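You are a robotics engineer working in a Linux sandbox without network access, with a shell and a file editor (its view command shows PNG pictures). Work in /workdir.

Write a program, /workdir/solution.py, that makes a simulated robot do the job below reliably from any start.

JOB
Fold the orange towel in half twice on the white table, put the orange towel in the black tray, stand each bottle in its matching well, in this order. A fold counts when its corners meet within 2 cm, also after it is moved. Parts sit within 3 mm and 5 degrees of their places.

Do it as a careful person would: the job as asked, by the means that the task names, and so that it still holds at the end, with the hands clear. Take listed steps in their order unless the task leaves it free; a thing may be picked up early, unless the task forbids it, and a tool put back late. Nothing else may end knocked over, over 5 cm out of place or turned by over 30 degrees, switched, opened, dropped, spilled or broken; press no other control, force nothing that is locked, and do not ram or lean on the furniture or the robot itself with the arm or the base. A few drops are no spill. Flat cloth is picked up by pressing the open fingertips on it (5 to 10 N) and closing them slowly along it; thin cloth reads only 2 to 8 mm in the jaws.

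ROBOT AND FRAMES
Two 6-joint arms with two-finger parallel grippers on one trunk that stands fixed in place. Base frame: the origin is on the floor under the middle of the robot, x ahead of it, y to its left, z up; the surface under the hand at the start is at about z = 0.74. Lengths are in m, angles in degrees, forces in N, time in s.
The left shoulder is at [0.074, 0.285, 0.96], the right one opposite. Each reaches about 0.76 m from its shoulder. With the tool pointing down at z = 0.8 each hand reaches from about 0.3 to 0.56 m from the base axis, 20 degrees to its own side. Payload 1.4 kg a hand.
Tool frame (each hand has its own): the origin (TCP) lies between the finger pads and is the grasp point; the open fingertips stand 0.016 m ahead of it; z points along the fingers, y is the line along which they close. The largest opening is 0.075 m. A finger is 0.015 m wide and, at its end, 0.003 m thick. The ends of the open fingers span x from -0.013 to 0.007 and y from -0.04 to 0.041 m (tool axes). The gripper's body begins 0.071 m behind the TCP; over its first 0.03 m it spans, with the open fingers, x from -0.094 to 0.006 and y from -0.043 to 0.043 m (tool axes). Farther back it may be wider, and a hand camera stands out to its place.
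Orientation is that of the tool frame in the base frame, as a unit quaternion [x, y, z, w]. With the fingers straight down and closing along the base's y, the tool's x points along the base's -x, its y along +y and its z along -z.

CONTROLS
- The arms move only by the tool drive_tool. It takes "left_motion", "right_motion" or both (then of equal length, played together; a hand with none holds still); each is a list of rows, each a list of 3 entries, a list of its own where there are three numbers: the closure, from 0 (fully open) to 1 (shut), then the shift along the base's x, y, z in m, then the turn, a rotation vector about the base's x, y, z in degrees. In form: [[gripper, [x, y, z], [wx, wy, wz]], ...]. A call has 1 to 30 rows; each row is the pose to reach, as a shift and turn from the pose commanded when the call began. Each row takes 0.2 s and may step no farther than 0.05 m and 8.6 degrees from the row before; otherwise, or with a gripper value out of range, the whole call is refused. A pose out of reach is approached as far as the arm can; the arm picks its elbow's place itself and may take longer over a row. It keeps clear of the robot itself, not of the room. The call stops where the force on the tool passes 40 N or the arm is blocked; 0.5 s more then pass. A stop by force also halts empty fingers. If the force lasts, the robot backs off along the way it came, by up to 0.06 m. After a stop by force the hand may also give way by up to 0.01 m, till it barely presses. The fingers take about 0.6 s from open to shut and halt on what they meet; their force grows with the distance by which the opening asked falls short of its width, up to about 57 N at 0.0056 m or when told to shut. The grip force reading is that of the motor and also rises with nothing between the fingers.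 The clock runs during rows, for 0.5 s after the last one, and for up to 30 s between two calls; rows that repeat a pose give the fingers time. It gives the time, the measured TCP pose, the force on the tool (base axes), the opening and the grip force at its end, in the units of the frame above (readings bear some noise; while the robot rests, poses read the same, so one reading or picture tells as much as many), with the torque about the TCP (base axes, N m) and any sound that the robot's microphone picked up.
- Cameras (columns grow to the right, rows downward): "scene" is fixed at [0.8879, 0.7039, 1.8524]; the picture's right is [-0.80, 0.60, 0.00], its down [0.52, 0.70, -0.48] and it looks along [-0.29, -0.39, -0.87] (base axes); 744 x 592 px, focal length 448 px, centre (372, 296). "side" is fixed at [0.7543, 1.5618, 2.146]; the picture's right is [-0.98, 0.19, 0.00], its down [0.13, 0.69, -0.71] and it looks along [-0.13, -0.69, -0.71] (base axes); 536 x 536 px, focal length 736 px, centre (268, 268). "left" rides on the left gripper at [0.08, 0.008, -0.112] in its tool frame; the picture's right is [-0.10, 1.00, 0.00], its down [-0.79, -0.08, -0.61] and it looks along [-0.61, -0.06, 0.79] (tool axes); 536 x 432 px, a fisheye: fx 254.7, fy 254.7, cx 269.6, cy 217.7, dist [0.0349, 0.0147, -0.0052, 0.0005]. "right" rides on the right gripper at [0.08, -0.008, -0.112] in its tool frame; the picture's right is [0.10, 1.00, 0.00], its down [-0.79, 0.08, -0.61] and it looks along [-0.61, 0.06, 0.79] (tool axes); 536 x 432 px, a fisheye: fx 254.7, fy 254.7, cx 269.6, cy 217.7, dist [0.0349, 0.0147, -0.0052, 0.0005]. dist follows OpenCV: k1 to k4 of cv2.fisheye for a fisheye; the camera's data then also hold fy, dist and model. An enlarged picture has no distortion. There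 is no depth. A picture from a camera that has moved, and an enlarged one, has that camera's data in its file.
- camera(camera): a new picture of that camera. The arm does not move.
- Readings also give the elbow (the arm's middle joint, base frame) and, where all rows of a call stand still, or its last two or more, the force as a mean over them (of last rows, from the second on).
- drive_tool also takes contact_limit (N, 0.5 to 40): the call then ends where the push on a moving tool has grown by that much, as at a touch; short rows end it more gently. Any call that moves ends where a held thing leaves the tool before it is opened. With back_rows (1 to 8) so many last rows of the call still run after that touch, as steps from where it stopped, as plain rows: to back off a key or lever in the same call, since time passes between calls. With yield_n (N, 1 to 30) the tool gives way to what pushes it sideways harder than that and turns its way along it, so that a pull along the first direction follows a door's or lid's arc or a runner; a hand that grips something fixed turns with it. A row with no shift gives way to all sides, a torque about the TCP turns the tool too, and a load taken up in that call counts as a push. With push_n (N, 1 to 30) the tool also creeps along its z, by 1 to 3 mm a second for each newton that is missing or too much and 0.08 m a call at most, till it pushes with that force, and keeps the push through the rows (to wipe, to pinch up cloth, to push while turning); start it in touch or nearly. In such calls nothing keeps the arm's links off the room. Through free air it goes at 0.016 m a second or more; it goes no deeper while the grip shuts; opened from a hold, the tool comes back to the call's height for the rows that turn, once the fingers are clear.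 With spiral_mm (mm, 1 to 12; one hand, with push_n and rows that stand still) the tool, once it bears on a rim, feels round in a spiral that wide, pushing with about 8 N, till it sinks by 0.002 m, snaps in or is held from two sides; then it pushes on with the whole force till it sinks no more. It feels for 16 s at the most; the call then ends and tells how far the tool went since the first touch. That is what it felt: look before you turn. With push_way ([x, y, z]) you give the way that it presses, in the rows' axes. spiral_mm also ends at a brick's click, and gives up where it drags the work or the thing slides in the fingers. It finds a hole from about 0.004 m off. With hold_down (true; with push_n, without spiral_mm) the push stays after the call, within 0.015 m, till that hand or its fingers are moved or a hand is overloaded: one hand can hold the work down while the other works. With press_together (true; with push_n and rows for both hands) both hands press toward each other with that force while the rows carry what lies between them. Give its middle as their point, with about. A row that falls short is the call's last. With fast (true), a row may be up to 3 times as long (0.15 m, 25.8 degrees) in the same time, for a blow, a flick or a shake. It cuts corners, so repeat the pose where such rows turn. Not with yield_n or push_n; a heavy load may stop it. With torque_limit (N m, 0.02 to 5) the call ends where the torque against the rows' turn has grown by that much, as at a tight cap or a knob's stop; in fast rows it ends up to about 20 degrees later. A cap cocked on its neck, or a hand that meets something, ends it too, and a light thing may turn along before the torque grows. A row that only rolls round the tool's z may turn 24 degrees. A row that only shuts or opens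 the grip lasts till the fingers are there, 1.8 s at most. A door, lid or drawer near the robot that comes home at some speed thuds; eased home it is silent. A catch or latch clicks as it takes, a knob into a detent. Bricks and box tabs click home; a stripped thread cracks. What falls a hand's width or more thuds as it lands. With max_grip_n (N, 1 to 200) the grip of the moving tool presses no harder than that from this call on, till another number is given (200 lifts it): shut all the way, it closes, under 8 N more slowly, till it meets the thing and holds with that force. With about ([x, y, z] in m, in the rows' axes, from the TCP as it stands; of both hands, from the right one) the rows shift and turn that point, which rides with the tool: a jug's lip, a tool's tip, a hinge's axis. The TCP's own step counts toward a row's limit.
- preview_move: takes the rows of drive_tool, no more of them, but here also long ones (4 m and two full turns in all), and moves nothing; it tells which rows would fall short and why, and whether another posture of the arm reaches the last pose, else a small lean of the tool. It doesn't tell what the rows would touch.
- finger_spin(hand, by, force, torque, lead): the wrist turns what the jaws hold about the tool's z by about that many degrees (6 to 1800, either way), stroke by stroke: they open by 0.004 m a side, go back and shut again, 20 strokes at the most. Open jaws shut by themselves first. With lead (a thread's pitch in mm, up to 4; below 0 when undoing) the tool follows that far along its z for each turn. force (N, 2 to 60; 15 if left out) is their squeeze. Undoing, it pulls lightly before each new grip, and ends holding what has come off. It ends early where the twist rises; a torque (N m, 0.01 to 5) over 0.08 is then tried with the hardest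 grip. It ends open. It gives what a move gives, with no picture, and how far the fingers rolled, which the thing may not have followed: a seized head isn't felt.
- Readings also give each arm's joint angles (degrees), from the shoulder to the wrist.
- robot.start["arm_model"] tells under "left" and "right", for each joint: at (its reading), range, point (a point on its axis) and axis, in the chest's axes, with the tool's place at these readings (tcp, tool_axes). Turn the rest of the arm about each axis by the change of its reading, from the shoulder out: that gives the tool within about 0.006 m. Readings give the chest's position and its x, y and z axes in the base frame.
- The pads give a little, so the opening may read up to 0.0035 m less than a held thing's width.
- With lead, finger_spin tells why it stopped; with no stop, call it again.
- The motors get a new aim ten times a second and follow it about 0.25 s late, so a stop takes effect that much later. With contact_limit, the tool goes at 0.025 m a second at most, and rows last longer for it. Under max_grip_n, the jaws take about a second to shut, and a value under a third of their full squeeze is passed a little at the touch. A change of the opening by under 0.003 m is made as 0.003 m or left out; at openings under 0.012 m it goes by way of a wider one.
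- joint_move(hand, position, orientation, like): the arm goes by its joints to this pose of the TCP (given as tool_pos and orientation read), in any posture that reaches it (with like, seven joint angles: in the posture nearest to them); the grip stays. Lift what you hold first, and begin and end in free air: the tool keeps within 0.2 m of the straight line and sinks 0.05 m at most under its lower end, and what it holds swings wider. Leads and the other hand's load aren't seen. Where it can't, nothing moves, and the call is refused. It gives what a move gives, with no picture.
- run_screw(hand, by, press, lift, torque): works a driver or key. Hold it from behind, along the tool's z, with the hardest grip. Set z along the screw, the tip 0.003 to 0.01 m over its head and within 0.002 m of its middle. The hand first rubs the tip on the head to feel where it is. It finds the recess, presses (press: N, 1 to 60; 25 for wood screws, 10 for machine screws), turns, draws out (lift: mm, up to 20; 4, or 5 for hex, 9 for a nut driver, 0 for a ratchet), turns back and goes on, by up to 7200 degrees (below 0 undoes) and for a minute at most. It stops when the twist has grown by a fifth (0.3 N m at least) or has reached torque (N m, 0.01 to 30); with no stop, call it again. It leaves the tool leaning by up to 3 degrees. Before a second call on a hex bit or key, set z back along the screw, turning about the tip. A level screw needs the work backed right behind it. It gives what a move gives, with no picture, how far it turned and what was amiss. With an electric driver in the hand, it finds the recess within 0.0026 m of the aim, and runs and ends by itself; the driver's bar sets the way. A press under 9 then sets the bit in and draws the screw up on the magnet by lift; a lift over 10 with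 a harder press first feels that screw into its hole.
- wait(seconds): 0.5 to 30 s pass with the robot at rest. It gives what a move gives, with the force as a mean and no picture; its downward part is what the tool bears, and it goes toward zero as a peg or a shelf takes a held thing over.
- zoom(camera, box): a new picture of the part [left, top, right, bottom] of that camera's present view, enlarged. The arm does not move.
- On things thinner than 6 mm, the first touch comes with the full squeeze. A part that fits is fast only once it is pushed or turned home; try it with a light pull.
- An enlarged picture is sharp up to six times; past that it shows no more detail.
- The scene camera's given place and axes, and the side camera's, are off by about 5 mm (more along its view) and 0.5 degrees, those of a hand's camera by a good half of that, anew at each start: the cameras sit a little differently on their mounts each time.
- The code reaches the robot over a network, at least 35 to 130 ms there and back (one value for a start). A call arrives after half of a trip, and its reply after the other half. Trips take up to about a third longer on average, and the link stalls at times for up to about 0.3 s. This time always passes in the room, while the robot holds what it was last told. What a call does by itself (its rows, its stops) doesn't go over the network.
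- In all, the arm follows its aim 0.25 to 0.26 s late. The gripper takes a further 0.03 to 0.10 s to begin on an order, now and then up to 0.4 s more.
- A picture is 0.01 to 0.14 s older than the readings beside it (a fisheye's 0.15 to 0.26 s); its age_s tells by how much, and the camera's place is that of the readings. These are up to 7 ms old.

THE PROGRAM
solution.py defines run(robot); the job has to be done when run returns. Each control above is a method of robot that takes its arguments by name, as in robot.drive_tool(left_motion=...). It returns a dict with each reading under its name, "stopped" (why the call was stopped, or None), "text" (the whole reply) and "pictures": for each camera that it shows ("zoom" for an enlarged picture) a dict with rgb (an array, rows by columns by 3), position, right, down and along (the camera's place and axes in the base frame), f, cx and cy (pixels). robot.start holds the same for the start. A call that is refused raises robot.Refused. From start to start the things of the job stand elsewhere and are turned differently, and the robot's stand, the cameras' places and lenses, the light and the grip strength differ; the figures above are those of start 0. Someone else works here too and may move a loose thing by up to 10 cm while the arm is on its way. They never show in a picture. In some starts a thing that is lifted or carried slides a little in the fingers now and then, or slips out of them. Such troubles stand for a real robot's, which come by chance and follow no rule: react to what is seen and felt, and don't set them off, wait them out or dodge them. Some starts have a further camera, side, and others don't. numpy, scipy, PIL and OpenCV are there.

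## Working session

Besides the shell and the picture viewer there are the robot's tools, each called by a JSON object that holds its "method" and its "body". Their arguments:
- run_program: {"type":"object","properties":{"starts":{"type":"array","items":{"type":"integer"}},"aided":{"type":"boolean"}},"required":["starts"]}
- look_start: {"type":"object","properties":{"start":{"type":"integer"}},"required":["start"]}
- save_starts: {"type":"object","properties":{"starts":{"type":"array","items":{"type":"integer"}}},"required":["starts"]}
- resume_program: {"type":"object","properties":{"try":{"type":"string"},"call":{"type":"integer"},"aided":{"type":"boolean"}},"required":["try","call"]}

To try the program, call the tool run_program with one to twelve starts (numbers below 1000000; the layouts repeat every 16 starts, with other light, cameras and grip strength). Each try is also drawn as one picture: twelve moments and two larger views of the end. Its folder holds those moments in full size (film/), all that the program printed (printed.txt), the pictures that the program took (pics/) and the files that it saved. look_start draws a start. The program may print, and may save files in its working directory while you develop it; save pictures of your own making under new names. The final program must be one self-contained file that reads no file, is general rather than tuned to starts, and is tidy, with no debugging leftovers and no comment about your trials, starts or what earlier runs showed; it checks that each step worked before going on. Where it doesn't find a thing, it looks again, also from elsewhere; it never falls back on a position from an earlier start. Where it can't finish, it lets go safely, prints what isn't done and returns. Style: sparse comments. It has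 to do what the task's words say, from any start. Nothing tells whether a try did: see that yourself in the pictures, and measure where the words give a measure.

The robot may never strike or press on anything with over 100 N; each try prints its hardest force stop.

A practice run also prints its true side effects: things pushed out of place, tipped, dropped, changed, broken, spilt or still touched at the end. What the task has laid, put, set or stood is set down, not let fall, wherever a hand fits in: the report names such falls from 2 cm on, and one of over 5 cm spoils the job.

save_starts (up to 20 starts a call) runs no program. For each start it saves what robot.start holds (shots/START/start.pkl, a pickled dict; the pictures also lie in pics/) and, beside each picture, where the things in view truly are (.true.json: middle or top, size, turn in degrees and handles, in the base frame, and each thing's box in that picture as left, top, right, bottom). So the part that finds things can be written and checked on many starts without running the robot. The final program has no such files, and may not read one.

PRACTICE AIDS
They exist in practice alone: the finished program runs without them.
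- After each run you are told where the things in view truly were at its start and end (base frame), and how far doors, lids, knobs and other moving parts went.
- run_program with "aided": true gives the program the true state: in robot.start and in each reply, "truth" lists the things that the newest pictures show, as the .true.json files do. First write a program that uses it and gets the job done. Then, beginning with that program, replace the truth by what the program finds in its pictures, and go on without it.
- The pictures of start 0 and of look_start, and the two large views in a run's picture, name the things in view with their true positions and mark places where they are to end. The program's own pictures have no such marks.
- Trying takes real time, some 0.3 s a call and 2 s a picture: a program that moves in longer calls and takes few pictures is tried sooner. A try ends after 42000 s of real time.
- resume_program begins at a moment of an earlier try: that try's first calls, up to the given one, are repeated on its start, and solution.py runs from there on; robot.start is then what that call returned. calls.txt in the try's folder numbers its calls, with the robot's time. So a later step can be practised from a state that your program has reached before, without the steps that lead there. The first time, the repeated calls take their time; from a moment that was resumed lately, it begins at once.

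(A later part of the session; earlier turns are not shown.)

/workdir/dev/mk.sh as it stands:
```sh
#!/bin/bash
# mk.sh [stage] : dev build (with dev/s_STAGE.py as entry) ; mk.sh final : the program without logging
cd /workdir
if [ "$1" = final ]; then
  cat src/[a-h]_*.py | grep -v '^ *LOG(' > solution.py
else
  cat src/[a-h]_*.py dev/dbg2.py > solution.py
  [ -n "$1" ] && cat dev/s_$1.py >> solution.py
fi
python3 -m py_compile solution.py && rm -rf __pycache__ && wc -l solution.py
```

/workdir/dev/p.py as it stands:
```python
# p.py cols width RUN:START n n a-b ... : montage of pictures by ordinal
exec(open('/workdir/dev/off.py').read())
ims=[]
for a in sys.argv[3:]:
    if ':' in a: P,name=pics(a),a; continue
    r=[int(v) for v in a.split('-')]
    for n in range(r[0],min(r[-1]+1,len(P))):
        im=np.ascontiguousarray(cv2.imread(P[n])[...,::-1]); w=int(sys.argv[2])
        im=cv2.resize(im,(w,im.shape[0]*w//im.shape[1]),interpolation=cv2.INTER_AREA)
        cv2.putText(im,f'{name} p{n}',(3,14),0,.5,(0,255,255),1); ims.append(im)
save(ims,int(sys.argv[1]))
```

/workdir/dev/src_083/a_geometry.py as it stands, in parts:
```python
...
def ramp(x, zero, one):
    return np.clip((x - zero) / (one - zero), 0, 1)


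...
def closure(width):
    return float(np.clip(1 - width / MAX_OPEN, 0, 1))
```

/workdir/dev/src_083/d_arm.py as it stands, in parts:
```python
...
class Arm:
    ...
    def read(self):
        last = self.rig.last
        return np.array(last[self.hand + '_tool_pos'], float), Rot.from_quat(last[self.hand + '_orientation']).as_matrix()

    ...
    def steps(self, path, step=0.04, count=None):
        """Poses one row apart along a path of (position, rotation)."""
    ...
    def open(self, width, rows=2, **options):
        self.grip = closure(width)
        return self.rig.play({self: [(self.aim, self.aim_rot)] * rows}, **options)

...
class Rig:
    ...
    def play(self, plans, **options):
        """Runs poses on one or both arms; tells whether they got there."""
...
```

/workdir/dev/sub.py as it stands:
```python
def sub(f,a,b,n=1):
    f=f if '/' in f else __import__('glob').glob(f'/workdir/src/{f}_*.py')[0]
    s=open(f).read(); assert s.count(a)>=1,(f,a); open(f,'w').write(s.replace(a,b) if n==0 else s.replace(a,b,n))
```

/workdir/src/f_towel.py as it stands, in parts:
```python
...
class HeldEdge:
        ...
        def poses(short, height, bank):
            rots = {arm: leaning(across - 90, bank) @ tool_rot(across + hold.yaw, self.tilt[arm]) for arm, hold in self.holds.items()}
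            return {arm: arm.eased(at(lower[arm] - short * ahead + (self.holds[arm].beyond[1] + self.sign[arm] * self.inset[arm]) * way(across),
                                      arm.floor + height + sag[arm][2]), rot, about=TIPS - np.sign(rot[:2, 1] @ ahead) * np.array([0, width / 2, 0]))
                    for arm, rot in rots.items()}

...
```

```bash
cd /workdir && sed -n 1,230p src/f_*.py
```

```text
Hold = namedtuple('Hold', 'inset bite bank opening yaw tilt faces hem beyond')
HOLDS_BY_LAYERS = {1: (Hold(0.024, 0.022, 4, 0.068, 0, -20, ONE_LAYER, 0.039, (-0.002, -0.011)),
                       Hold(0.024, 0.022, 4, 0.068, 0, -20, ONE_LAYER, 0.039, (-0.004, -0.009))),
                   2: (Hold(0.02, 0.018, 22, 0.075, 0, 28, ROLLED, 0.0, (0.003, 0.0)),
                       Hold(0.03, 0.027, 12, 0.072, -180, 28, TWO_LAYERS, 0.039, (-0.002, 0.004)))}


def carry(rig, paths, step):
    arrived = rig.together(paths, step)
    if any(arm.width < 0.001 for arm in paths):
        raise Setback('the towel left the fingers')
    if not arrived:
        raise Setback('the arms were held up')


class HeldEdge:
    """The near edge of the towel, held by its two corners and folded away from the robot.

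    A loose corner is pinched up into a hem, which uses up some of its length and springs open when it is let go.
    The first fold is laid a little to one side, as its outer layer loses length in the second.
    """

    def __init__(self, rig, right, left, layers):
        self.rig, self.layers, self.corners = rig, layers, {rig.right: right, rig.left: left}
        self.sign, self.holds = {rig.right: 1, rig.left: -1}, dict(zip(self.corners, HOLDS_BY_LAYERS[layers]))
        self.across, self.thick = heading(left.tip - right.tip), 0.005 * layers - 0.001
        self.span, self.slack, self.inset, self.tilt, self.grips = SIDE / layers, 0.006, {}, {}, {}
        for arm, hold in self.holds.items():
            offset = hold.bite * way(self.across - 90) + self.sign[arm] * hold.inset * way(self.across)
            self.grips[arm] = offset, grip_rot(arm, self.corners[arm].tip + offset, self.across + hold.yaw, (0, -10, 10),
                                               leaning(self.across - 90, hold.bank), hold.tilt)
        self.reachable = all(rot is not None for _, rot in self.grips.values())

    def take(self):
        """Grips both corners, notes how far in from the sides the fingers have shut, and gives the edge's middle."""
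        left, tips = self.rig.left, []
        left.travel(*left.eased(at(self.corners[left].tip + [0.02, 0.02], TABLE + 0.15), self.grips[left][1]))
        for arm, corner in self.corners.items():
            tip, grip = scoop(arm, corner, *self.grips[arm], self.holds[arm].opening, corner_near, self.holds[arm].faces)
            self.tilt[arm] = math.degrees(math.asin(arm.rot[:2, 2] @ way(self.across + self.holds[arm].yaw)))
            self.inset[arm] = (grip - tip + self.grips[arm][0]) / 2 @ way(self.across) * self.sign[arm] - 0.002
            tips.append(tip)
        LOG('insets', list(self.inset.values()), dist(*tips))
        LOG('snap', self.rig, at(sum(tips) / 2, 0.77), 0.04 + self.span / 2)
        return sum(tips) / 2

    def pose(self, arm, lower, short, height, bank, across):
        """The pose that holds a corner so far short of its lower one, and so high."""
        hold, ahead = self.holds[arm], way(across - 90)
        flap = at((SIDE / 2 - short) * ahead, height)
        point = at(lower - SIDE / 2 * ahead + self.sign[arm] * self.inset[arm] * way(across), arm.floor) + flap - hold.hem * unit(flap)
        return arm.eased(point, leaning(across - 90, bank) @ tool_rot(across + hold.yaw, self.tilt[arm]))

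    def move(self, legs, step=0.03):
        carry(self.rig, {arm: [leg[arm] for leg in legs] for arm in self.sign}, step)

    def sweep(self, middle, *legs, across=90):
        """Moves the edge through legs of (short, height, bank), as measured from the middle of the far edge."""
        self.move([{arm: self.pose(arm, middle - sign * (self.span - self.slack) / 2 * way(across), *leg, across)
                    for arm, sign in self.sign.items()} for leg in legs])

    def lower_corners(self, middle):
        """The free corners as each hand sees its own, and the heading of their edge; None if they lie badly."""
        lower = {}
        for arm, sign in self.sign.items():
            guess, out = middle - [0, sign * self.span / 2], way(-45 * sign)
            shape = Shape.find(arm.look(), guess, 0.15, arm.floor + self.thick)
            good = [c.tip for c in (shape.corners if shape else [])
                    if (c.clean > 0.4 or self.layers > 1) and c.out @ out > 0.85 and dist(c.tip, guess) < 0.08]
            LOG('lower', arm.hand, guess, shape and [(c.tip, c.clean) for c in shape.corners if dist(c.tip, guess) < 0.09])
            if not good:
                return None
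            lower[arm] = max(good, key=lambda tip: tip @ out)
        edge = lower[self.rig.left] - lower[self.rig.right]
        LOG('edge', np.linalg.norm(edge), heading(edge))
        return (lower, heading(edge)) if abs(np.linalg.norm(edge) - self.span) < 0.02 and abs(heading(edge) - 90) < 10 * self.layers else None

    def land(self, lower, across):
        """Sets the held corners down on the free ones, along a path that brings the fold no farther than its place."""
        sag, ahead = {arm: np.zeros(3) for arm in lower}, way(across - 90)

        def over(short, height):
            slack = np.array([0, max(0, self.span - dist(*lower.values()))]) / 2
            return {arm: self.pose(arm, tip + (self.holds[arm].beyond - self.sign[arm] * slack) @ way([across - 90, across]) + sag[arm][:2],
                                   short, height + 1.5 * self.thick + sag[arm][2], -30, across) for arm, tip in lower.items()}

        for legs in ([(0.085, 0.104)], [(0.064, 0.099), (0.043, 0.069), (0.03, 0.044)]):
            self.move([over(*leg) for leg in legs], 0.015)
            sag = {arm: arm.aim - arm.pos for arm in lower}
        for arm, sign in self.sign.items():
            seen = corner_near(arm.look(), lower[arm], way(across - 90 - 45 * sign), arm.floor + self.holds[arm].faces, 0.025)
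            LOG('lower', arm.hand, None if seen is None else 1000 * (seen - lower[arm]), 1000 * (arm.aim - arm.pos))
            lower[arm] = lower[arm] if seen is None else seen
        self.move([over(0.019, 0.024), over(0.011, 0.012)], 0.01)
        LOG('tips', [(1000 * (arm.tips - at(tip, arm.floor)), round(arm.width, 4), round(math.degrees(math.asin(arm.rot[:2, 2] @ ahead))), round(self.tilt[arm])) for arm, tip in lower.items()])
        LOG('snap', self.rig, at(sum(lower.values()) / 2 - 0.08 * ahead, 0.77), 0.05 + self.span / 2)
        if self.layers == 1:
            return self.unroll({arm: tip + sag[arm][:2] for arm, tip in lower.items()}, across, sag)
        for arm, hold in self.holds.items():
            arm.grip = closure(0.018 + self.thick + 0.5 * hold.hem)
        self.rig.play({arm: [(arm.aim + UP * 0.3 * hold.hem, arm.aim_rot)] * 4 for arm, hold in self.holds.items()}, max_grip_n=200)
        LOG('landed', self.rig)
        self.rig.together({arm: [arm.eased(arm.aim + at((out + 0.4 * hold.hem) * ahead, rise), arm.aim_rot, about=np.zeros(3))
                                 for out, rise in ((0.019, 0.012), (0.026, 0.06))] for arm, hold in self.holds.items()}, 0.02)
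        LOG('snap', self.rig, at(sum(lower.values()) / 2 - 0.08 * ahead, 0.77), 0.05 + self.span / 2)

    def unroll(self, lower, across, sag):
        """Lets go so that the nearer finger flips the hem open."""
        ahead, width = way(across - 90), 0.04

        def poses(short, height, bank):
            rots = {arm: leaning(across - 90, bank) @ tool_rot(across + hold.yaw, self.tilt[arm]) for arm, hold in self.holds.items()}
            return {arm: arm.eased(at(lower[arm] - short * ahead + (self.holds[arm].beyond[1] + self.sign[arm] * self.inset[arm]) * way(across),
                                      arm.floor + height + sag[arm][2]), rot, about=TIPS - np.sign(rot[:2, 1] @ ahead) * np.array([0, width / 2, 0]))
                    for arm, rot in rots.items()}

        first = poses(0.066, 0.014, 0)
        for arm in lower:
            arm.grip = closure(width)
        self.rig.play({arm: arm.steps([pose], count=5) + [pose] for arm, pose in first.items()}, max_grip_n=200)
        LOG('snap', self.rig, at(sum(lower.values()) / 2 - 0.08 * ahead, 0.77), 0.05 + self.span / 2)
        LOG('tips', [1000 * (arm.tips - at(tip - sag[arm][:2], arm.floor)) for arm, tip in lower.items()])
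        legs = [poses(*leg) for leg in ((0.058, 0.014, 0), (0.043, 0.021, 0), (0.025, 0.026, 0), (0.005, 0.024, 0), (0.0, 0.06, 0))]
        self.rig.together({arm: [leg[arm] for leg in legs] for arm in lower}, 0.01)
        LOG('snap', self.rig, at(sum(lower.values()) / 2 - 0.08 * ahead, 0.77), 0.05 + self.span / 2)

    def smooth(self, lower, across):
        """Strokes out the kinks that the fingers have left in the corners."""
        top = 2 * self.thick
        legs = [(0.045, top + 0.06), (0.045, top + 0.01), (0.012, top + 0.005), (0.012, top / 2 - 0.012), (0.012, top / 2 - 0.012), (0.012, top + 0.1)]
        for arm in lower:
            arm.grip = 1.0
        self.rig.together({arm: [arm.eased(at(tip + np.array([-short, 0.02 * self.sign[arm]]) @ way([across - 90, across]), arm.floor + height),
                                           tool_rot(across + self.holds[arm].yaw, self.tilt[arm])) for short, height in legs]
                           for arm, tip in lower.items()}, 0.015)
        for arm in lower:
            arm.grip = 0.0

    def fold(self, end):
        """Draws the towel in till the middle of its far edge lies here, and folds the near half onto the far one.

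        An open towel whose far edge lies badly is hung up and laid down anew, brushing the table so that this edge trails.
        """
        self.sweep(self.take() + SIDE * way(self.across - 90), (SIDE - 0.015, 0.06, 15), across=self.across)
        self.sweep(end, (0.15, 0.16, 12), (0.165, 0.24, 5))
        for left in range(2 if self.layers == 1 else 0, -1, -1):
            LOG('snap', self.rig, at(end - [0.08, 0], 0.83), 0.1 + self.span / 2)
            self.sweep(end, (0.175, 0.185, 0), (0.125, 0.128, -15))
            lower = self.lower_corners(end)
            if lower:
                self.land(*lower)
                return self.smooth(*lower)
            if left:
                self.sweep(end, (0.05, 0.28, 0), (-0.05, 0.385, 0))
                self.rig.wait()
                LOG('snap', self.rig, at(end, 0.93), 0.28)
                LOG('hands', [1000 * arm.tips for arm in self.sign])
                self.sweep(end, (-0.03, 0.352, 0), (0.06, 0.338, 0), (0.095, 0.3, 0), (0.135, 0.25, 0))
        raise Setback('the towel did not lie down straight')


class TowelJob:
    """Spreads the towel beside the tray, folds it twice and lays it in the tray."""

    def __init__(self, rig, tray):
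        self.rig, self.tray = rig, tray
        self.brink = tray.middle[0] - TRAY_HALF[0] - 0.01
        self.low = np.array([max(self.brink + 0.04, 0.31), tray.middle[1] + TRAY_HALF[1] + 0.05])
        self.middle, self.folds, self.doubled, self.hoists = self.low + SIDE / 2, 0, False, 0

    def survey(self, half=0.2):
        """Looks at the towel from above; again if it was seen only in part or at a slant, or not at all."""
        shape, points = None, self.middle + box_rim(np.array([half, half]), 3)
        for shift in ([0, 0], [0.15, 0], [0, 0.2], [0, -0.25], [0.2, 0.2]):
            view, first = self.rig.left.overlook(at(points, TABLE)), shape is None
            shape = Shape.find(view, points.mean(0)) or shape
            if shape is None:
                points = self.low + SIDE / 2 + shift + box_rim(np.array([0.2, 0.2]), 3)
            elif first and shape.area > 0.75 * SIDE ** 2 and any(c.clean < 0.3 and shape.masked(c.tip) for c in shape.quad.values()):
                points = np.concatenate([tip + box_rim(np.array([0.02, 0.02]), 1) for tip in shape.oblong()[0]])
            elif first and (shape.hidden.mean() > 0.15 or shape.hidden[shape.rim[:, 0] < shape.middle[0]].any()
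                            or shape.area < 0.065 and dist(view.pos[:2], shape.middle) > 0.16):
                points = (shape.rim + unit(shape.rim - shape.middle) * (0.06 * shape.hidden[:, None] + 0.01))[::15]
            else:
                break
        if shape is None:
            raise Setback('the towel is not to be seen')
        self.middle = shape.middle
        LOG('shape', shape)
        return shape

    def ready(self, shape):
        """Whether the towel lies flat with its near corners where the hands can take them."""
        right, left, base = shape.quad['NR'], shape.quad['NL'], self.rig.right.kin.base
        return (shape.flat and abs(heading(left.tip - right.tip) - 90) < 22 and right.tip[1] > self.low[1] - 0.042
                and min(right.tip[0], left.tip[0]) > max(self.brink + 0.02, 0.275)
                and dist(right.tip, base) < max(dist(self.low, base) + 0.025, 0.545) and HeldEdge(self.rig, right, left, 1).reachable)

    def tip_rot(self, corner):
        return grip_rot(self.rig.left, corner.tip, heading(corner.out), [a + b for a in (0, 180) for b in range(-45, 46, 15)])

    def unfurling(self, shape, pulled):
        """Corners worth dragging while the towel is rumpled, each with its goal, the best first."""
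        corners = dict(shape.quad, L=shape.extreme(way(90)))
        goals = {'NR': [0, 0.035], 'NL': [0.02, 0.51], 'FL': [0.36, 0.5], 'FR': [SIDE + 0.03, 0.02], 'L': [0.28, 0.52]}
        if not pulled and shape.area < 0.5 * SIDE ** 2:
            wishes = [('L', 0.1)]
        elif corners['NR'].clean < 0.3:
            wishes = [('FL', 0.09), ('NR', 0.05)]
        elif corners['NL'].clean < 0.3:
            wishes = [('NR', 0.14), ('FR', 0.09), ('NL', 0.06)]
        else:
            wishes = [('NR', 0.06), ('FR', 0.09), ('NL', 0.12)]
        spent = pulled[-2:] if set(pulled[-2:]) in ({'NR', 'FL'}, {'NL', 'FR'}) else pulled[-1:]
        for name, least in wishes + [(name, 0.04) for name in ('FL', 'FR', 'NR', 'NL', 'L')]:
            corner, goal = corners[name], self.low + goals[name]
            if name not in spent and dist(goal, corner.tip) > least and unit(goal - corner.tip) @ corner.out > -0.2:
                yield name, corner, goal

    def tautening(self, shape, pulled):
        """As unfurling, for a towel that is nearly flat; it is drawn only about along a diagonal, as any other pull pleats it."""
        corners, pulls = shape.quad, []
        across = dict(zip(corners, np.roll([c.tip for c in corners.values()], 2, 0)))
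        lacks = {name: SIDE * 2 ** 0.5 - 0.015 - dist(c.tip, across[name]) for name, c in corners.items()}
        for name, corner in corners.items():
            if corner.clean > 0.25 and name not in pulled[-1:] and (shape.flat or lacks[name] > max(lacks.values()) - 0.008):
                out = unit(corner.tip - across[name])
                place = self.low + [0.015, 0] + SIDE / 2 * (1 + 2 ** 0.5 * way(DIAGONALS[name]))
                along = max((place - corner.tip) @ out, 0.03 if shape.flat else 0.035 + max(lacks[name], 0.01) * 0.8)
                aside = np.clip((place - corner.tip) @ way(heading(out) + 90), -0.7 * along, 0.7 * along)
```

```bash
cd /workdir && sed -n 230,430p src/f_*.py; cat src/h_*.py
```

```text
                aside = np.clip((place - corner.tip) @ way(heading(out) + 90), -0.7 * along, 0.7 * along)
                goal = corner.tip + along * out + aside * way(heading(out) + 90)
                pulls.append((dist(goal, place) + 0.05 * pulled[-4:].count(name), name, corner, goal))
        return [pull[1:] for pull in sorted(pulls, key=lambda pull: pull[0])]

    def next_pull(self, shape, pulled):
        """The corner to drag next and where to; dragging unfurls whatever trails behind."""
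        base = self.rig.left.kin.base
        nearly = shape.area > 0.78 * SIDE ** 2 and sum(c.clean > 0.25 for c in shape.quad.values()) > 2
        for name, corner, goal in itertools.chain(self.tautening(shape, pulled) if nearly else [], self.unfurling(shape, pulled)):
            goal = base + unit(goal - base) * min(dist(goal, base), 0.7)
            if (corner.tip[0] > max(self.brink, 0.22) and goal[0] > max(self.brink + 0.01, 0.26) and self.tray.gap(goal) > 0.015
                    and self.tip_rot(corner) is not None):
                LOG('pull', (0.0, name, corner, goal))
                return name, corner, goal
        return 'C', Corner(shape.middle, way(0), 0.0, 180.0), self.low + SIDE / 2

    def drag(self, corner, goal, misses):
        arm, rot = self.rig.left, self.tip_rot(corner)
        inset, *how = (0.015, 0.06, tip_near, 0.007) if corner.clean > 0.6 and not misses else (0.03 + 0.01 * min(misses, 3), 0.07, None, 1)
        pinch(arm, corner, -corner.out * inset, rot, *how)
        yaw = heading(-rot[:, 0])
        spin = np.clip(wrap(heading(goal - self.low - SIDE / 2) - heading(corner.out)), -45, 45)
        spin = wrap(np.clip(wrap(yaw + spin - arm.radial(goal)), -90, 90) + arm.radial(goal) - yaw)
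        start, end = arm.tips[:2], goal - way(heading(corner.out) + spin) * inset
        path = [arm.eased(at(start + (end - start) * t, arm.floor + 0.03), turn(UP, spin * t) @ rot) for t in (0.25, 0.5, 0.75, 1)]
        arm.follow(path + [arm.eased(at(end, arm.floor + 0.012), path[-1][1])], 0.03)
        let_go(arm)

    def hoist(self, shape):
        """Hangs the towel from a point of its rim, so that its layers fall apart, and lays it down trailing."""
        arm = self.rig.left
        corners = [shape.extreme(way(out)) for out in np.roll((225, 135, 315, 45), -self.hoists)]
        corners = [corner for corner in corners if corner.tip[0] > max(self.brink, 0.2) and self.tip_rot(corner) is not None]
        corner = (corners or [Corner(shape.middle, way(0), 0.0, 180.0)])[0]
        self.hoists += 1
        LOG('pull', (0.0, 'hoist', corner, self.low))
        pinch(arm, corner, -0.025 * corner.out, self.tip_rot(corner), 0.07, None, 1)
        rot, legs = arm.aim_rot, [(0.12, 0.2, 0.3), (0.25, 0.27, 0.47), (0.25, 0.27, 0.47)]
        carry(self.rig, {arm: [arm.eased(at(self.low + leg[:2], TABLE + leg[2]), rot) for leg in legs]}, 0.035)
        LOG('snap', self.rig, at(self.low + [0.25, 0.27], 0.98), 0.3)
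        legs = [(0.23, 0.26, 0.39), (0.16, 0.2, 0.27), (0.08, 0.12, 0.13), (0.03, 0.06, 0.035), (0.02, 0.05, 0.015)]
        arm.follow([arm.eased(at(self.low + leg[:2], arm.floor + leg[2]), rot) for leg in legs], 0.03)
        let_go(arm)
        self.middle = self.low + 0.18

    def spread(self):
        pulled, misses = [], 0
        for _ in range(16):
            shape = self.survey(0.21 if pulled or self.hoists else 0.15)
            if self.ready(shape):
                return shape.quad['NR'], shape.quad['NL']
            name, corner, goal = self.next_pull(shape, pulled)
            try:
                if self.doubled or len(pulled) > (14 if shape.area > 0.55 * SIDE ** 2 else 6):
                    self.hoist(shape)
                    self.doubled, pulled = False, []
                else:
                    self.drag(corner, goal, misses)
                    pulled.append(name)
                misses = 0
            except Setback as setback:
                LOG('setback', setback)
                let_go(self.rig.left)
                pulled, misses = pulled + [name] * (misses > 0), misses + 1
        raise Setback('the towel would not lie flat')

    def fold_across(self):
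        right, left = self.spread()
        LOG('stage', 'fold1')
        self.fold(HeldEdge(self.rig, right, left, 1), max(self.brink + 0.17, 0.42))

    def fold(self, edge, far):
        end = np.array([far, self.low[1] + edge.span / 2])
        edge.fold(end)
        self.rig.right.park()
        self.middle, self.doubled = end - [SIDE / 4, 0], True

    def measure(self, length):
        """The outline and its rectangle, if the towel lies as a rectangle of this length and half a side wide."""
        shape = self.survey(length / 3 + 0.05)
        box, full = shape.oblong()
        size = sorted([dist(box[0], box[1]), dist(box[0], box[3])])
        self.along = wrap(heading(max(box[1] - box[0], box[3] - box[0], key=np.linalg.norm)) + 45, 180) - 45
        LOG('oblong', size, full, heading(box[1] - box[0]))
        LOG('snap', self.rig, at(shape.middle, 0.75), length * 0.65)
        if abs(size[1] - length) > 0.04 or abs(size[0] - SIDE / 2) > 0.035 or full < 0.8:
            self.folds = 1 if abs(size[1] - SIDE) < 0.04 and abs(size[0] - SIDE / 2) < 0.035 and full > 0.8 else 0
            raise Setback('the fold came out crooked')
        return shape, box

    def slide(self, start, goal, spin):
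        """Presses the open fingers on the middle of the folded towel and moves it over the table, turning it by spin."""
        arm = self.rig.left
        yaw = min(self.along + np.array([-270, -90, 90, 270]), key=lambda a: max(abs(a - arm.radial(start)), abs(a + spin - arm.radial(goal(1)))))
        pose = lambda xy, z, share: arm.eased(at(xy, z), tool_rot(yaw + spin * share), 22)
        arm.travel(*pose(start, TABLE + 0.06, 0), MAX_OPEN)
        sag = (arm.aim - arm.pos)[:2]
        arm.follow([pose(start + sag, z, 0) for z in (TABLE + 0.035, TABLE - 0.006)], 0.008)
        LOG('press', 1000 * (arm.tips - at(start, TABLE)), rig_force(arm))
        shares = np.linspace(0, 1, 5 + int(abs(spin) / 6))[1:]
        arm.follow([pose(start + (goal(t) - start) * min(1, 2 * t) + sag, TABLE - 0.006, t) for t in shares], 0.015)
        arm.shift(UP * 0.06)
        self.middle = goal(1)

    def swivel(self, box):
        """Turns the strip till it points away from the robot."""
        along = self.along
        goal = lambda t: np.array([0.355 + SIDE / 2, self.low[1] + np.abs(way(along * (1 - t))) @ [SIDE / 4, SIDE / 2 + 0.02]])
        self.slide(box.mean(0), goal, -along - np.clip(along / 4, -9, 9))

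    def fold_along(self):
        for _ in range(4):
            shape, box = self.measure(SIDE)
            across = heading(box[1] - box[0])
            if dist(box[0], box[1]) < dist(box[0], box[3]) and abs(across - 90) < 15 and box[:2, 0].min() > 0.32:
                edge = HeldEdge(self.rig, shape.extreme(way(across + 135)), shape.extreme(way(across + 45)), 2)
                if edge.reachable:
                    LOG('stage', 'take2')
                    return self.fold(edge, max(self.brink + 0.15, 0.41))
            self.swivel(box)
        raise Setback('the strip could not be turned')

    def line_up(self):
        """Brings the folded towel square before the tray's side, and gives the middle of the edge that faces it."""
        goal = self.tray.place(-0.015, TRAY_HALF[1] + 0.06 + SIDE / 4)[:2]
        for left in (2, 1, 0):
            box = self.measure(SIDE / 2)[1]
            edge, inward = (box[0] + box[3]) / 2, unit(box[1] + box[2] - box[0] - box[3])
            spin, off = heading(self.tray.rot[:, 1]) - heading(inward), goal - box.mean(0)
            if not left or abs(spin) < 6 and abs(off[0]) < 0.025 and abs(off[1]) < 0.012:
                return Corner(edge, -inward, 1.0, 180.0), dist(box[0], box[1])
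            self.slide(box.mean(0), lambda _: goal + 0.008 * unit(off), 1.3 * spin)

    def stow(self):
        """Takes the towel by the edge that faces the tray and draws it over the wells into the tray."""
        arm, (edge, width) = self.rig.right, self.line_up()
        self.rig.left.park()
        inward, into = heading(-edge.out), heading(self.tray.rot[:, 1])
        rot = scoop_rot(arm, edge.tip - 0.022 * edge.out, -edge.out, inward - 90)
        start = scoop(arm, edge, -0.022 * edge.out, rot, MAX_OPEN, edge_near, ROLLED + 0.003)[1]
        end = self.tray.place(0.008, BAY - width / 2 + 0.026)[:2]

        def pose(xy, back, height, bank):
            return arm.eased(at(xy + back * way(into), arm.floor + height), leaning(into, bank) @ tool_rot(into - 90))

        LOG('snap', self.rig, at(start + [0, 0.07], 0.77), 0.15)
        beside = self.tray.place(0, TRAY_HALF[1])[:2]
        carry(self.rig, {arm: [pose(start, -0.01, 0.06, 25), pose(beside, 0, 0.09, 25), pose(beside, -0.06, 0.095, 25)]}, 0.02)
        LOG('snap', self.rig, at(beside, 0.79), 0.15)
        carry(self.rig, {arm: [pose(end, 0.08, 0.09, 25)]}, 0.02)
        LOG('snap', self.rig, at(end + [0, 0.13], 0.79), 0.15)
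        carry(self.rig, {arm: [pose(end, 0.025, 0.07, 18), pose(end, 0.005, 0.045, 12), pose(end, 0, 0.022, 10)]}, 0.02)
        LOG('snap', self.rig, at(end + [0, 0.08], 0.77), 0.15)
        arm.open(0.03, max_grip_n=200)
        arm.follow([pose(end, -0.004, 0.05, 8), pose(end, 0.01, 0.15, 0)], 0.02)
        self.tray = find_tray(arm, self.tray)
        shape = Shape.find(arm.look(), self.tray.middle, 0.3, TABLE + 0.015)
        LOG('snap', self.rig, at(end + [0, 0.08], 0.76), 0.16)
        if shape is None:
            raise Setback('the towel is not in the tray')
        local = (at(shape.rim, 0) - self.tray.middle) @ self.tray.rot[:, :2] - [0, BAY]
        LOG('stowed', 1000 * local.min(0), 1000 * local.max(0), shape.area / SIDE ** 2, shape.oblong()[1])
        if (np.abs(local) > BAY_HALF + 0.008).any():
            raise Setback('the towel hangs out of the tray')

    def lay_off(self):
        """Frees both hands after a setback; what they still hold is drawn out along the table, not dropped."""
        rig = self.rig
        for arm in (rig.right, rig.left):
            if arm.grip < 0.9 or arm.width < 0.001:
                let_go(arm)
                arm.park()
        homes = {rig.right: self.low, rig.left: self.low + [0, SIDE / (1 + self.folds)]}
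        holding = [arm for arm in homes if arm.grip > 0.9]
        if holding and self.folds < 2:
            legs = [(0.2, 0.3), (0.17, 0.17), (0, 0.06), (0, 0.015)] if max(arm.pos[2] for arm in holding) > TABLE + 0.1 else [(0, 0.015)]
            rig.together({arm: [arm.eased(at(homes[arm] + [x, 0], arm.floor + z), arm.aim_rot) for x, z in legs] for arm in holding})
        for arm in holding:
            arm.follow([(arm.aim + UP * (arm.floor + 0.02 + RIM * (self.tray.gap(arm.tips) < 0.02) - arm.tips[2]), arm.aim_rot)], 0.02)
            let_go(arm)
            arm.park()

    def work(self):
        """Folds and stows the towel, going back a step where one has failed; tells whether it lies in the tray."""
        for _ in range(6):
            try:
                for self.folds, step in list(enumerate((self.fold_across, self.fold_along, self.stow)))[self.folds:]:
                    LOG('stage', step.__name__)
                    step()
                return True
            except Setback as setback:
                LOG('setback', setback)
                self.lay_off()
        return False
def find_tray(arm, known=None):
    """Looks for the tray where it was last seen, else all over the table."""
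    middle = known.middle[:2] if known else np.array([0.4, -0.1])
    for shift in ([0, 0], [0, 0.06], [0.08, 0], [-0.08, 0], [0, -0.1], [0.1, 0.1], [-0.08, 0.1]):
        view = arm.overlook(at(middle + shift + box_rim(TRAY_HALF + (0 if known else 0.03), 3), TABLE + RIM / 2))
        tray = Tray.find(view, known and known.colours)
        if tray:
            return Tray(at(tray.middle, TABLE + RIM), heading(tray.rot[:, 0]), tray.colours)
    raise Setback('the tray is not to be seen')


def true_arms(rig):
    """Finds the offsets of both arms' joints from several views of the tray, and gives the tray."""
    arms, sights = [rig.right, rig.left], []
    rig.left.park()
    tray = find_tray(rig.right)

    def misfit(x):
        level, rows = turn(UP, x[14]), [x[:12] / 0.03, x[14:] / 2]
        for i, read, middle, rot in sights:
            pos, turned = arms[i].kin.offset_pose(*read, x[6 * i:6 * i + 6])
            rows += [(pos + turned @ middle - at(x[12:14], TABLE + RIM)) / 0.003,
                     cv2.Rodrigues(turned @ rot @ level.T)[0].ravel() / [0.01, 0.01, 0.005]]
        return np.concatenate(rows)

    x = np.concatenate([np.zeros(12), tray.middle[:2], [0.0]])
    for i, arm in enumerate(arms):
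        for pose in arm.vantages(at(tray.middle[:2] + box_rim(TRAY_HALF, 3), TABLE + RIM), 5):
            arm.travel(*pose, MAX_OPEN)
            seen = Tray.find(arm.look(), tray.colours)
            LOG('tray', arm.hand, seen and 1000 * seen.middle, seen and Rot.from_matrix(seen.rot).as_rotvec(degrees=True))
            if seen:
                sights.append((i, arm.read, (seen.middle - arm.pos) @ arm.rot, arm.rot.T @ seen.rot))
                x = least_squares(misfit, x, loss='soft_l1', f_scale=2).x
                arm.correct(x[6 * i:6 * i + 6])
        arm.park()
    rig.right.correct(x[:6])
    tray = Tray(at(x[12:14], TABLE + RIM), x[14], tray.colours)
    LOG('offsets', np.degrees(x[:6]), np.degrees(x[6:12]), 1000 * x[12:14], x[14], np.abs(misfit(x)).mean())
    LOG('keep', rig, tray)
    return tray


def run(robot):
    rig, undone = Rig(robot), ['fold the towel and put it in the tray', 'stand the bottles in their wells']
    try:
        towel = TowelJob(rig, true_arms(rig))
        if towel.work():
            del undone[0]
            LOG('stage', 'bottles')
            undone = [f'stand the {colour} bottle in its well' for colour in BottleJob(rig, towel.tray).stand_all()]
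    except Setback as setback:
        print('Stopped:', setback)
    for arm in (rig.right, rig.left):
        arm.park()
    print('Not done: ' + '; '.join(undone) if undone else 'Done.')
```

```bash
cd /workdir && cat dev/dbg2.py; for s in fl h1 tw f3 st; do echo "--- $s"; cat dev/s_$s.py; done; cat dev/sum.py dev/last.sh dev/sn.sh dev/snaps.sh
```

```text
import os, pickle, traceback
np.set_printoptions(precision=4, suppress=True, linewidth=200)
_log = open('log.txt', 'a', buffering=1)
_state = {'t': 0, 'calls': 0, 'pic': 0, 'marks': []}


def rig_force(arm):
    return arm.rig.last[arm.hand + '_contact_force']


def stack(C):
    M = (1000 * C).round().astype(int)
    print('   raw', M.tolist(), file=_log)
    if max(dist(p, q) for p in C for q in C) > 0.3 and np.ptp(C[:, 0]) > np.ptp(C[:, 1]):
        M = M[np.argsort(M[:, 0])]
        return [v.tolist() for pair in (M[:2], M[2:]) for pair in [pair[np.argsort(pair[:, 2])]] for v in (pair[0], pair[1] - pair[0])]
    if max(dist(p, q) for p in C for q in C) < 0.1:
        M = M[np.argsort(M[:, 2])]
        return ('ALL', round(1000 * max(dist(p[:2], q[:2]) for p in C for q in C)), M[0].tolist(), (M[1:] - M[0]).tolist())
    M = M[np.argsort(M[:, 1])]
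    out = []
    for pair in (M[:2], M[2:]):
        pair = pair[np.argsort(pair[:, 2])]
        out += [pair[0].tolist(), (pair[1] - pair[0]).tolist()]
    return out


NAMES = {'green': 'wax', 'yellow': 'compound', 'blue': 'sealant', 'red': 'polish', 'white': 'glaze'}


def true_of(name):
    return next((t for t in _state.get('all', []) if t['name'] == name and 'centre' in t), None)


def _fmt(a):
    if isinstance(a, Bottle):
        t = true_of(NAMES[a.colour] + ' bottle')
        return f'foot {_fmt(1000 * a.foot)} err {t and _fmt(1000 * (a.point(a.height / 2) - t["centre"]))}'
    if isinstance(a, (float, np.floating)):
        return f'{a:.4f}'
    if isinstance(a, np.ndarray) and a.size and np.abs(a).max() > 1.5:
        return str(a.round(1))
    if isinstance(a, (list, tuple)):
        return '(' + ' '.join(_fmt(b) for b in a) + ')'
    return str(a)


def LOG(tag, *a):
    if tag == 'call':
        arm, astray = a
        known = ('time', 'left_', 'right_', 'chest', 'left joints', 'right joints', 'stops so far')
        ex = ' | '.join(l for l in arm.rig.last['text'].split('\n') if not l.startswith(known))
        if not (ex or astray):
            return
        a = (arm.hand, 'astray' if astray else '', 1000 * (arm.pos - arm.aim), round(angle(arm.rot, arm.aim_rot), 1), ex[:160])
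    if tag in ('shape', 'pull'):
        _state['marks'].append((_state['pic'], tag, (a[0].rim, a[0].hidden, [tuple(c) for c in a[0].corners]) if tag == 'shape' else (a[0][1], tuple(a[0][2]), a[0][3])))
        pickle.dump(_state['marks'], open('marks.pkl', 'wb'))
        a = (a[0].area / SIDE ** 2, a[0].hidden.mean(), _state.get('towel')) if tag == 'shape' else (a[0][0], a[0][1], a[0][2].tip, a[0][2].clean, a[0][3])
    if tag == 'keep':
        rig, tray = a
        pickle.dump(({x.hand: (x.offsets, x.mount) for x in (rig.left, rig.right)}, vars(tray)), open(f'/workdir/dev/starts/{start_no()}_cal.pkl', 'wb'))
        return
    if tag == 'hang' and not _state.get('hang'):
        return
    if tag in ('snap', 'hang'):
        tag = 'snap'
        if not _state.get('aided'):
            return
        rig, P, half = a
        if 'scene' not in _state:
            _state['scene'] = View(rig.robot.start['pictures']['scene'], 255.0)
        v = _state['scene']
        c, h = v.project(P), half * v.f / ((P - v.pos) @ v.rot[:, 2])
        H, W = v.rgb.shape[:2]
        rig.robot.zoom(camera='scene', box=[int(max(0, c[0] - h * W / H)), int(max(0, c[1] - h)), int(min(W, c[0] + h * W / H)), int(min(H, c[1] + h))])
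        C = _state.get('corners')
        a = () if C is None else stack(C)
    if tag == 'stub':
        arm, out = a
        seen = tip_near(arm.look(), arm.tips[:2], out, arm.tips[2] + 0.003, 0.04)
        C = _state['corners']
        a = (arm.hand, None if seen is None else 1000 * (seen - arm.tips[:2]), 1000 * (C[np.linalg.norm(C - arm.tips, axis=1).argmin()] - arm.tips))
    if tag == 'landed':
        if not _state.get('close'):
            return
        for arm in (a[0].left, a[0].right)[:3 - len(a)]:
            arm.look([150, 110, 390, 303])
        a = [round(arm.lowest - arm.floor, 4) for arm in (a[0].left, a[0].right)]
    if tag == 'sight':
        b, t = true_of(NAMES[a[-1]] + ' bottle'), true_of('black tray')
        if b and t:
            well = np.array(t['centre']) + turn(UP, t['yaw'] + 90) @ [(a[-2] - 2) * WELL_PITCH, WELL_ROW, 0.015]
            a = (*a[:-2], 'true', 1000 * (well - at(b['centre'], b['foot_top_z'][0])), b['tilt'])
    if tag == 'placed':
        b, t = true_of(NAMES[a[1]] + ' bottle'), true_of('black tray')
        a = (a[1], b and (b['centre'], b['tilt']), t and (t['centre'], t['yaw']))
    if tag == 'truth':
        a = (*a, _state.get('towel'))
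    print(f"[{_state['calls']} p{_state['pic']}]", tag, *map(_fmt, a), file=_log)


class Proxy:
    def __init__(self, robot):
        self._r, self.Refused = robot, robot.Refused
        self.start = robot.start
        _state['aided'] = 'truth' in self.start
        if self.start['time'] > 0.1:
            self.start.update(robot.wait(seconds=0.5))
            _state['aided'] = True
            self.start.update(pickle.load(open(f'/workdir/dev/starts/{start_no()}.pkl', 'rb')))
        else:
            os.makedirs('/workdir/dev/starts', exist_ok=True)
            pickle.dump({k: self.start[k] for k in ('arm_model', 'pictures')}, open(f'/workdir/dev/starts/{start_no()}.pkl', 'wb'))

    def __getattr__(self, name):
        def call(**k):
            r = getattr(self._r, name)(**k)
            _state['calls'] += 1
            _state['t'] = r.get('time', _state['t'])
            if name in ('camera', 'zoom'):
                _state['pic'] += 1
                _state['all'] = r.get('truth', [])
                for t in r.get('truth', []):
                    if t['name'] == 'black tray' and 'centre' in t:
                        if dist(t['centre'], _state.setdefault('tray', t['centre'])) > 0.0015:
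                            LOG('traymoved', 1000 * (np.array(t['centre']) - _state['tray']))
                            _state['tray'] = t['centre']
                    if t['name'] == 'orange towel' and 'own_corners' in t:
                        _state['corners'] = np.array(t['own_corners'])
                        _state['towel'] = (1000 * _state['corners'][:, :2]).round().astype(int).tolist(), t['lies_open']
            return r
        return call


def start_no():
    return int(os.getcwd().split('start')[-1].split('_')[0])


def resumed(robot):
    rig = Rig(robot)
    arms, tray = pickle.load(open(f'/workdir/dev/starts/{start_no()}_cal.pkl', 'rb'))
    for arm in (rig.left, rig.right):
        arm.offsets, arm.mount = arms[arm.hand]
        arm.aim, arm.aim_rot = arm.pos, arm.rot
    t = Tray(tray['middle'], 0)
    vars(t).update(tray)
    return rig, t


_run = run


def run(robot):
    try:
        globals().get('stage', _run)(Proxy(robot))
        LOG('end', _state['t'])
    except Exception:
        LOG('crash', traceback.format_exc())


def cached(robot):
    if robot.start['time'] < 0.1 and not os.path.exists(f'/workdir/dev/starts/{start_no()}_cal.pkl'):
        rig = Rig(robot)
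        return rig, true_arms(rig)
    rig, tray = resumed(robot)
    if robot.start['time'] < 0.1:
        rig.left.park()
        rig.right.park()
    return rig, tray


def keep_view(name, views, **more):
    pickle.dump(dict(views=[(v.pos, v.rot, v.f, v.c, v.k, v.rgb.astype(np.float16), v.clear) for v in views], corners=_state.get('corners'), **more), open(f'{name}_{_state["pic"]}.pkl', 'wb'))
--- fl


HELD = {7: ((.365, .136), (.322, .462), .0264, .0216, .749, .7386), 11: ((.380, .152), (.383, .492), .0265, .023, .746, .7441)}


def stage(robot):
    rig, tray = resumed(robot)
    job = TowelJob(rig, tray)
    r, l, ir, il, fr, fl = HELD[start_no()]
    edge = HeldEdge(rig, Corner(np.array(r), way(225), 1, 90), Corner(np.array(l), way(135), 1, 90), 1)
    rig.right.floor, rig.left.floor = fr, fl
    edge.inset = {rig.right: ir, rig.left: il}
    for arm in edge.sign:
        arm.grip = 1.0
        edge.tilt[arm] = math.degrees(math.asin(arm.rot[:2, 2] @ way(edge.across)))
    edge.take = lambda: (np.array(r) + l) / 2 - [0.02, 0]
    job.fold(edge, max(job.brink + 0.17, 0.42))
    LOG('snap', rig, at(job.middle, 0.75), 0.23)
--- h1


def stage(robot):
    rig, tray = cached(robot)
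    job = TowelJob(rig, tray)
    try:
        LOG('stage', 'fold_across')
        job.fold_across()
        LOG('stage', 'check')
        shape = job.survey(0.17)
        box = shape.oblong()[0]
        LOG('oblong', sorted([dist(box[0], box[1]), dist(box[0], box[3])]), shape.oblong()[1], heading(box[1] - box[0]))
        LOG('snap', rig, at(shape.middle, 0.75), 0.23)
    except Setback as setback:
        LOG('setback', setback)
--- tw


def stage(robot):
    rig, tray = resumed(robot) if robot.start['time'] > 0.1 else (None, None)
    if rig is None:
        rig = Rig(robot)
        tray = true_arms(rig)
    job = TowelJob(rig, tray)
    try:
        for step in (job.fold_across, job.fold_along, job.stow):
            LOG('stage', step.__name__)
            step()
    except Setback as setback:
        LOG('setback', setback)
--- f3
exec(open('/workdir/dev/var.py').read())


def stage(robot):
    rig, tray = resumed(robot)
    job = TowelJob(rig, tray)
    job.middle = np.array([0.53, job.low[1] + 0.09])
    LOG('stage', 'fold_along')
    job.fold_along()
    LOG('stage', 'stow')
    job.measure(SIDE / 2)


def side_view(arm, middle):
    arm.travel(*arm.eased(at(middle + [0, 0.11], TABLE + 0.06), tool_rot(-90, 15)), MAX_OPEN)
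    arm.look([100, 60, 440, 260])

--- st


def stage(robot):
    rig, tray = resumed(robot)
    job = TowelJob(rig, tray)
    job.middle = np.array([max(job.brink + 0.14, 0.41), job.low[1] - 0.02]) + [-SIDE / 4, SIDE / 4]
    LOG('stage', 'stow')
    job.stow()
# sum.py RUN [maxlines] [starts]: one line per stage
import sys,glob,re
run=sys.argv[1]; mx=int(sys.argv[2]) if len(sys.argv)>2 else 12
for d in sorted(glob.glob(f'/workdir/runs/{run}_start*'),key=lambda d:int(d.split('start')[-1])):
    if len(sys.argv)>3 and d.split('start')[-1] not in sys.argv[3:]: continue
    print('==',d.split('/')[-1]); out=[]; cur=None
    for l in open(d+'/log.txt'):
        m=re.match(r'\[(\d+) p(\d+)\] (\w+) ?(.*)',l)
        if not m:
            if re.match(r'\w+(Error|Refused)',l): out.append([l.strip()[:150]])
            continue
        c,p,tag,rest=m.groups()
        if tag=='stage': cur=[f'{c}/p{p} {rest}:']; out.append(cur)
        elif cur is None: continue
        elif tag=='shape': cur.append(rest.split()[-1].strip(')')[2:4])
        elif tag=='pull': cur.append(rest.split()[1])
        elif tag=='setback': cur.append(f'!{c} '+rest.replace('the ','')[:26]+';')
        elif tag=='press': cur.append('slide')
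        elif tag=='plan': cur.append(rest.split()[0][0]+('' if 'True' in rest else '*'))
        elif tag=='oblong': cur.append(re.sub(r'0\.(\d\d\d)\d',r'\1',rest.rsplit('.',1)[0]))
        elif tag=='snap' and '[' not in rest and rest: last=rest
        if cur and tag=='oblong': cur.append('@')
        if cur and tag=='stowed': cur.append('@'); cur[-1]=last
        if cur and tag=='snap' and cur[-1]=='@': cur[-1]=rest
    for o in out[:mx]: print(' ',' '.join(o)[:int(__import__('os').environ.get('W',230))])
#!/bin/bash
# last.sh [pattern] : log of the newest run
d=$(ls -d /workdir/runs/[0-9]* | sort -V | tail -1); echo $d; grep -E "${1:-.}" $d/log.txt | grep -v '^    [~a-z]' | sed 's/\b0\.\([0-9][0-9][0-9][0-9]\)/.\1/g; s/\.0000//g' | cut -c1-${W:-140} | tail -n ${N:-40}
#!/bin/bash
# sn.sh cols width [from] : the snaps of the newest run
d=$(ls -d /workdir/runs/[0-9]* | sort -V | tail -1); r=$(basename $d | sed 's/_start/:/')
python3 /workdir/dev/p.py $1 $2 $r $(grep '\] snap' $d/log.txt | sed 's/.* p\([0-9]*\)\].*/\1/' | tail -n +${3:-1})
#!/bin/bash
# snaps.sh RUN cols width FROMSTAGE i,j,k starts... : chosen snaps (counted from a stage, negative from the next) of several starts
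run=$1; cols=$2; w=$3; st=$4; idx=$5; shift 5; args=""
for s in "$@"; do args="$args $run:$s $(python3 - <<P
import re
L=open('/workdir/runs/${run}_start$s/log.txt').read().split('stage $st')[1].split('] stage ')[0]
n=re.findall(r' p(\d+)\] snap',L)
print(*[n[i] for i in ($idx,) if -len(n)<=i<len(n)])
P
)"; done
python3 /workdir/dev/p.py $cols $w $args
```

```bash
cd /workdir && python3 - <<'E'
exec(open('dev/sub.py').read())
sub('f', "first = poses(0.066, 0.014, 0)", "first = poses(0.066, 0.018, 0)")
sub('f', "((0.058, 0.014, 0), (0.043, 0.021, 0), (0.025, 0.026, 0), (0.005, 0.024, 0), (0.0, 0.06, 0))", "((0.058, 0.019, 0), (0.043, 0.026, 0), (0.025, 0.031, 0), (0.005, 0.031, 0), (0.0, 0.06, 0))")
E
dev/mk.sh fl; cat dev/p.py | head -30; ls runs | tail -5
```

```text
2033 solution.py
# p.py cols width RUN:START n n a-b ... : montage of pictures by ordinal
exec(open('/workdir/dev/off.py').read())
ims=[]
for a in sys.argv[3:]:
    if ':' in a: P,name=pics(a),a; continue
    r=[int(v) for v in a.split('-')]
    for n in range(r[0],min(r[-1]+1,len(P))):
        im=np.ascontiguousarray(cv2.imread(P[n])[...,::-1]); w=int(sys.argv[2])
        im=cv2.resize(im,(w,im.shape[0]*w//im.shape[1]),interpolation=cv2.INTER_AREA)
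        cv2.putText(im,f'{name} p{n}',(3,14),0,.5,(0,255,255),1); ims.append(im)
save(ims,int(sys.argv[1]))
086_start7
087_start11
088_start11
089_start11
090_start11
```

{"method": "resume_program", "body": {"try": "085_start11", "call": 130, "aided": true}}

```text
start 11: the program ran to its end; ended at 231 s after 24 calls; force stops 0; side effects: none; picture: runs/091_start11/film.png
truly, at the start (base frame, m): orange towel middle [0.482, 0.33, 0.759], its own corners [[0.441, 0.406, 0.744], [0.368, 0.296, 0.743], [0.646, 0.242, 0.745], [0.479, 0.433, 0.747]], 32% lying open; white table top [0.65, 0.115, 0.74], turned -90.0 degrees; black tray top [0.47, -0.108, 0.744], turned -90.0 degrees; glaze bottle middle [0.496, -0.403, 0.795], turned -163.0 degrees; polish bottle middle [0.49, -0.294, 0.795], turned -110.0 degrees; sealant bottle middle [0.338, -0.301, 0.79], turned 148.0 degrees; compound bottle middle [0.413, -0.314, 0.79], turned 54.0 degrees; wax bottle middle [0.42, -0.432, 0.785], turned 91.0 degrees; black tray middle [0.47, -0.075, 0.755], turned -90.0 degrees
truly, at the end (base frame, m): orange towel middle [0.395, 0.308, 0.746], its own corners [[0.478, 0.473, 0.753], [0.476, 0.129, 0.754], [0.485, 0.134, 0.748], [0.482, 0.486, 0.744]], 53% lying open; white table top [0.65, 0.115, 0.74], turned -90.0 degrees; black tray top [0.47, -0.108, 0.744], turned -90.0 degrees; glaze bottle middle [0.496, -0.403, 0.795], turned -163.0 degrees; polish bottle middle [0.49, -0.294, 0.795], turned -110.0 degrees; sealant bottle middle [0.338, -0.301, 0.79], turned 148.0 degrees; compound bottle middle [0.413, -0.314, 0.79], turned 54.0 degrees; wax bottle middle [0.42, -0.432, 0.785], turned 91.0 degrees
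```

```bash
cd /workdir && dev/last.sh 'snap|tips' && dev/sn.sh 3 420 2
```

```text
/workdir/runs/091_start11
[3 p1] snap (479 134 750) (-160 4 209) (481 487 744) (-159 -4 197)
[15 p5] tips (([-53.9  12.4  17.2] .0045 -14 32) ([-53.1 -29.   16. ] .0043 -17 -1))
[16 p6] snap (479 134 750) (-52 -12 12) (478 489 744) (-50 -13 15)
[18 p7] snap (486 135 749) (-43 10 46) (482 486 744) (-33 -22 45)
[18 p7] tips ([-47.4  13.2  14.5] [-46.7 -31.2  12.9])
[20 p8] snap (486 135 749) (-12 -5 11) (482 486 744) (-3 -13 10)
[23 p9] snap (485 134 748) (-9 -5 6) (482 486 744) (-4 -13 9)
```

View /tmp/m.png

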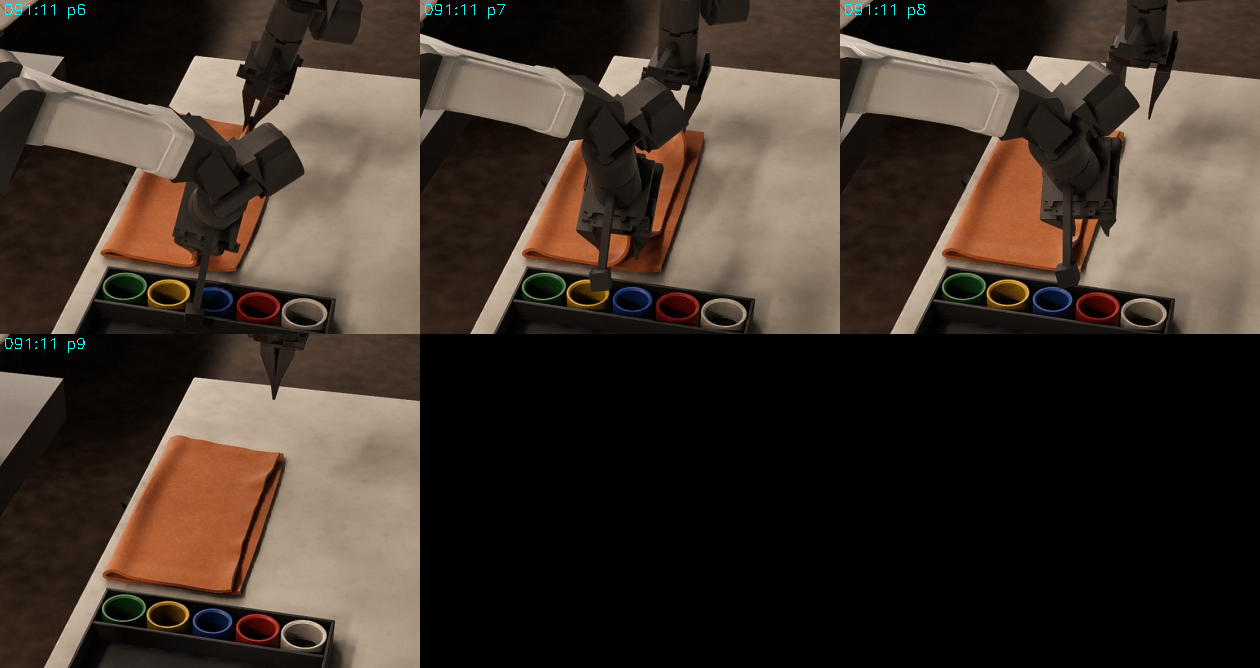

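```bash
cd /workdir && python3 - <<'E'
exec(open('dev/sub.py').read())
sub('f', """            arm.grip = closure(width)
        self.rig.play({arm: arm.steps([pose], count=5) + [pose] for arm, pose in first.items()}, max_grip_n=200)
""", """            arm.grip = 1 - (1 - closure(width)) * ramp(np.arange(7), 0, 5)
        self.rig.play({arm: arm.steps([pose], count=4) + [pose] * 3 for arm, pose in first.items()}, max_grip_n=200)
        for arm in lower:
            arm.grip = closure(width)
""")
E
grep -n "count or" src/d_arm.py; dev/mk.sh fl
```

```text
135:            n = count or max(1, math.ceil(dist(a[0], b[0]) / step - 1e-6), math.ceil(angle(a[1], b[1]) / 7.4))
2035 solution.py
```

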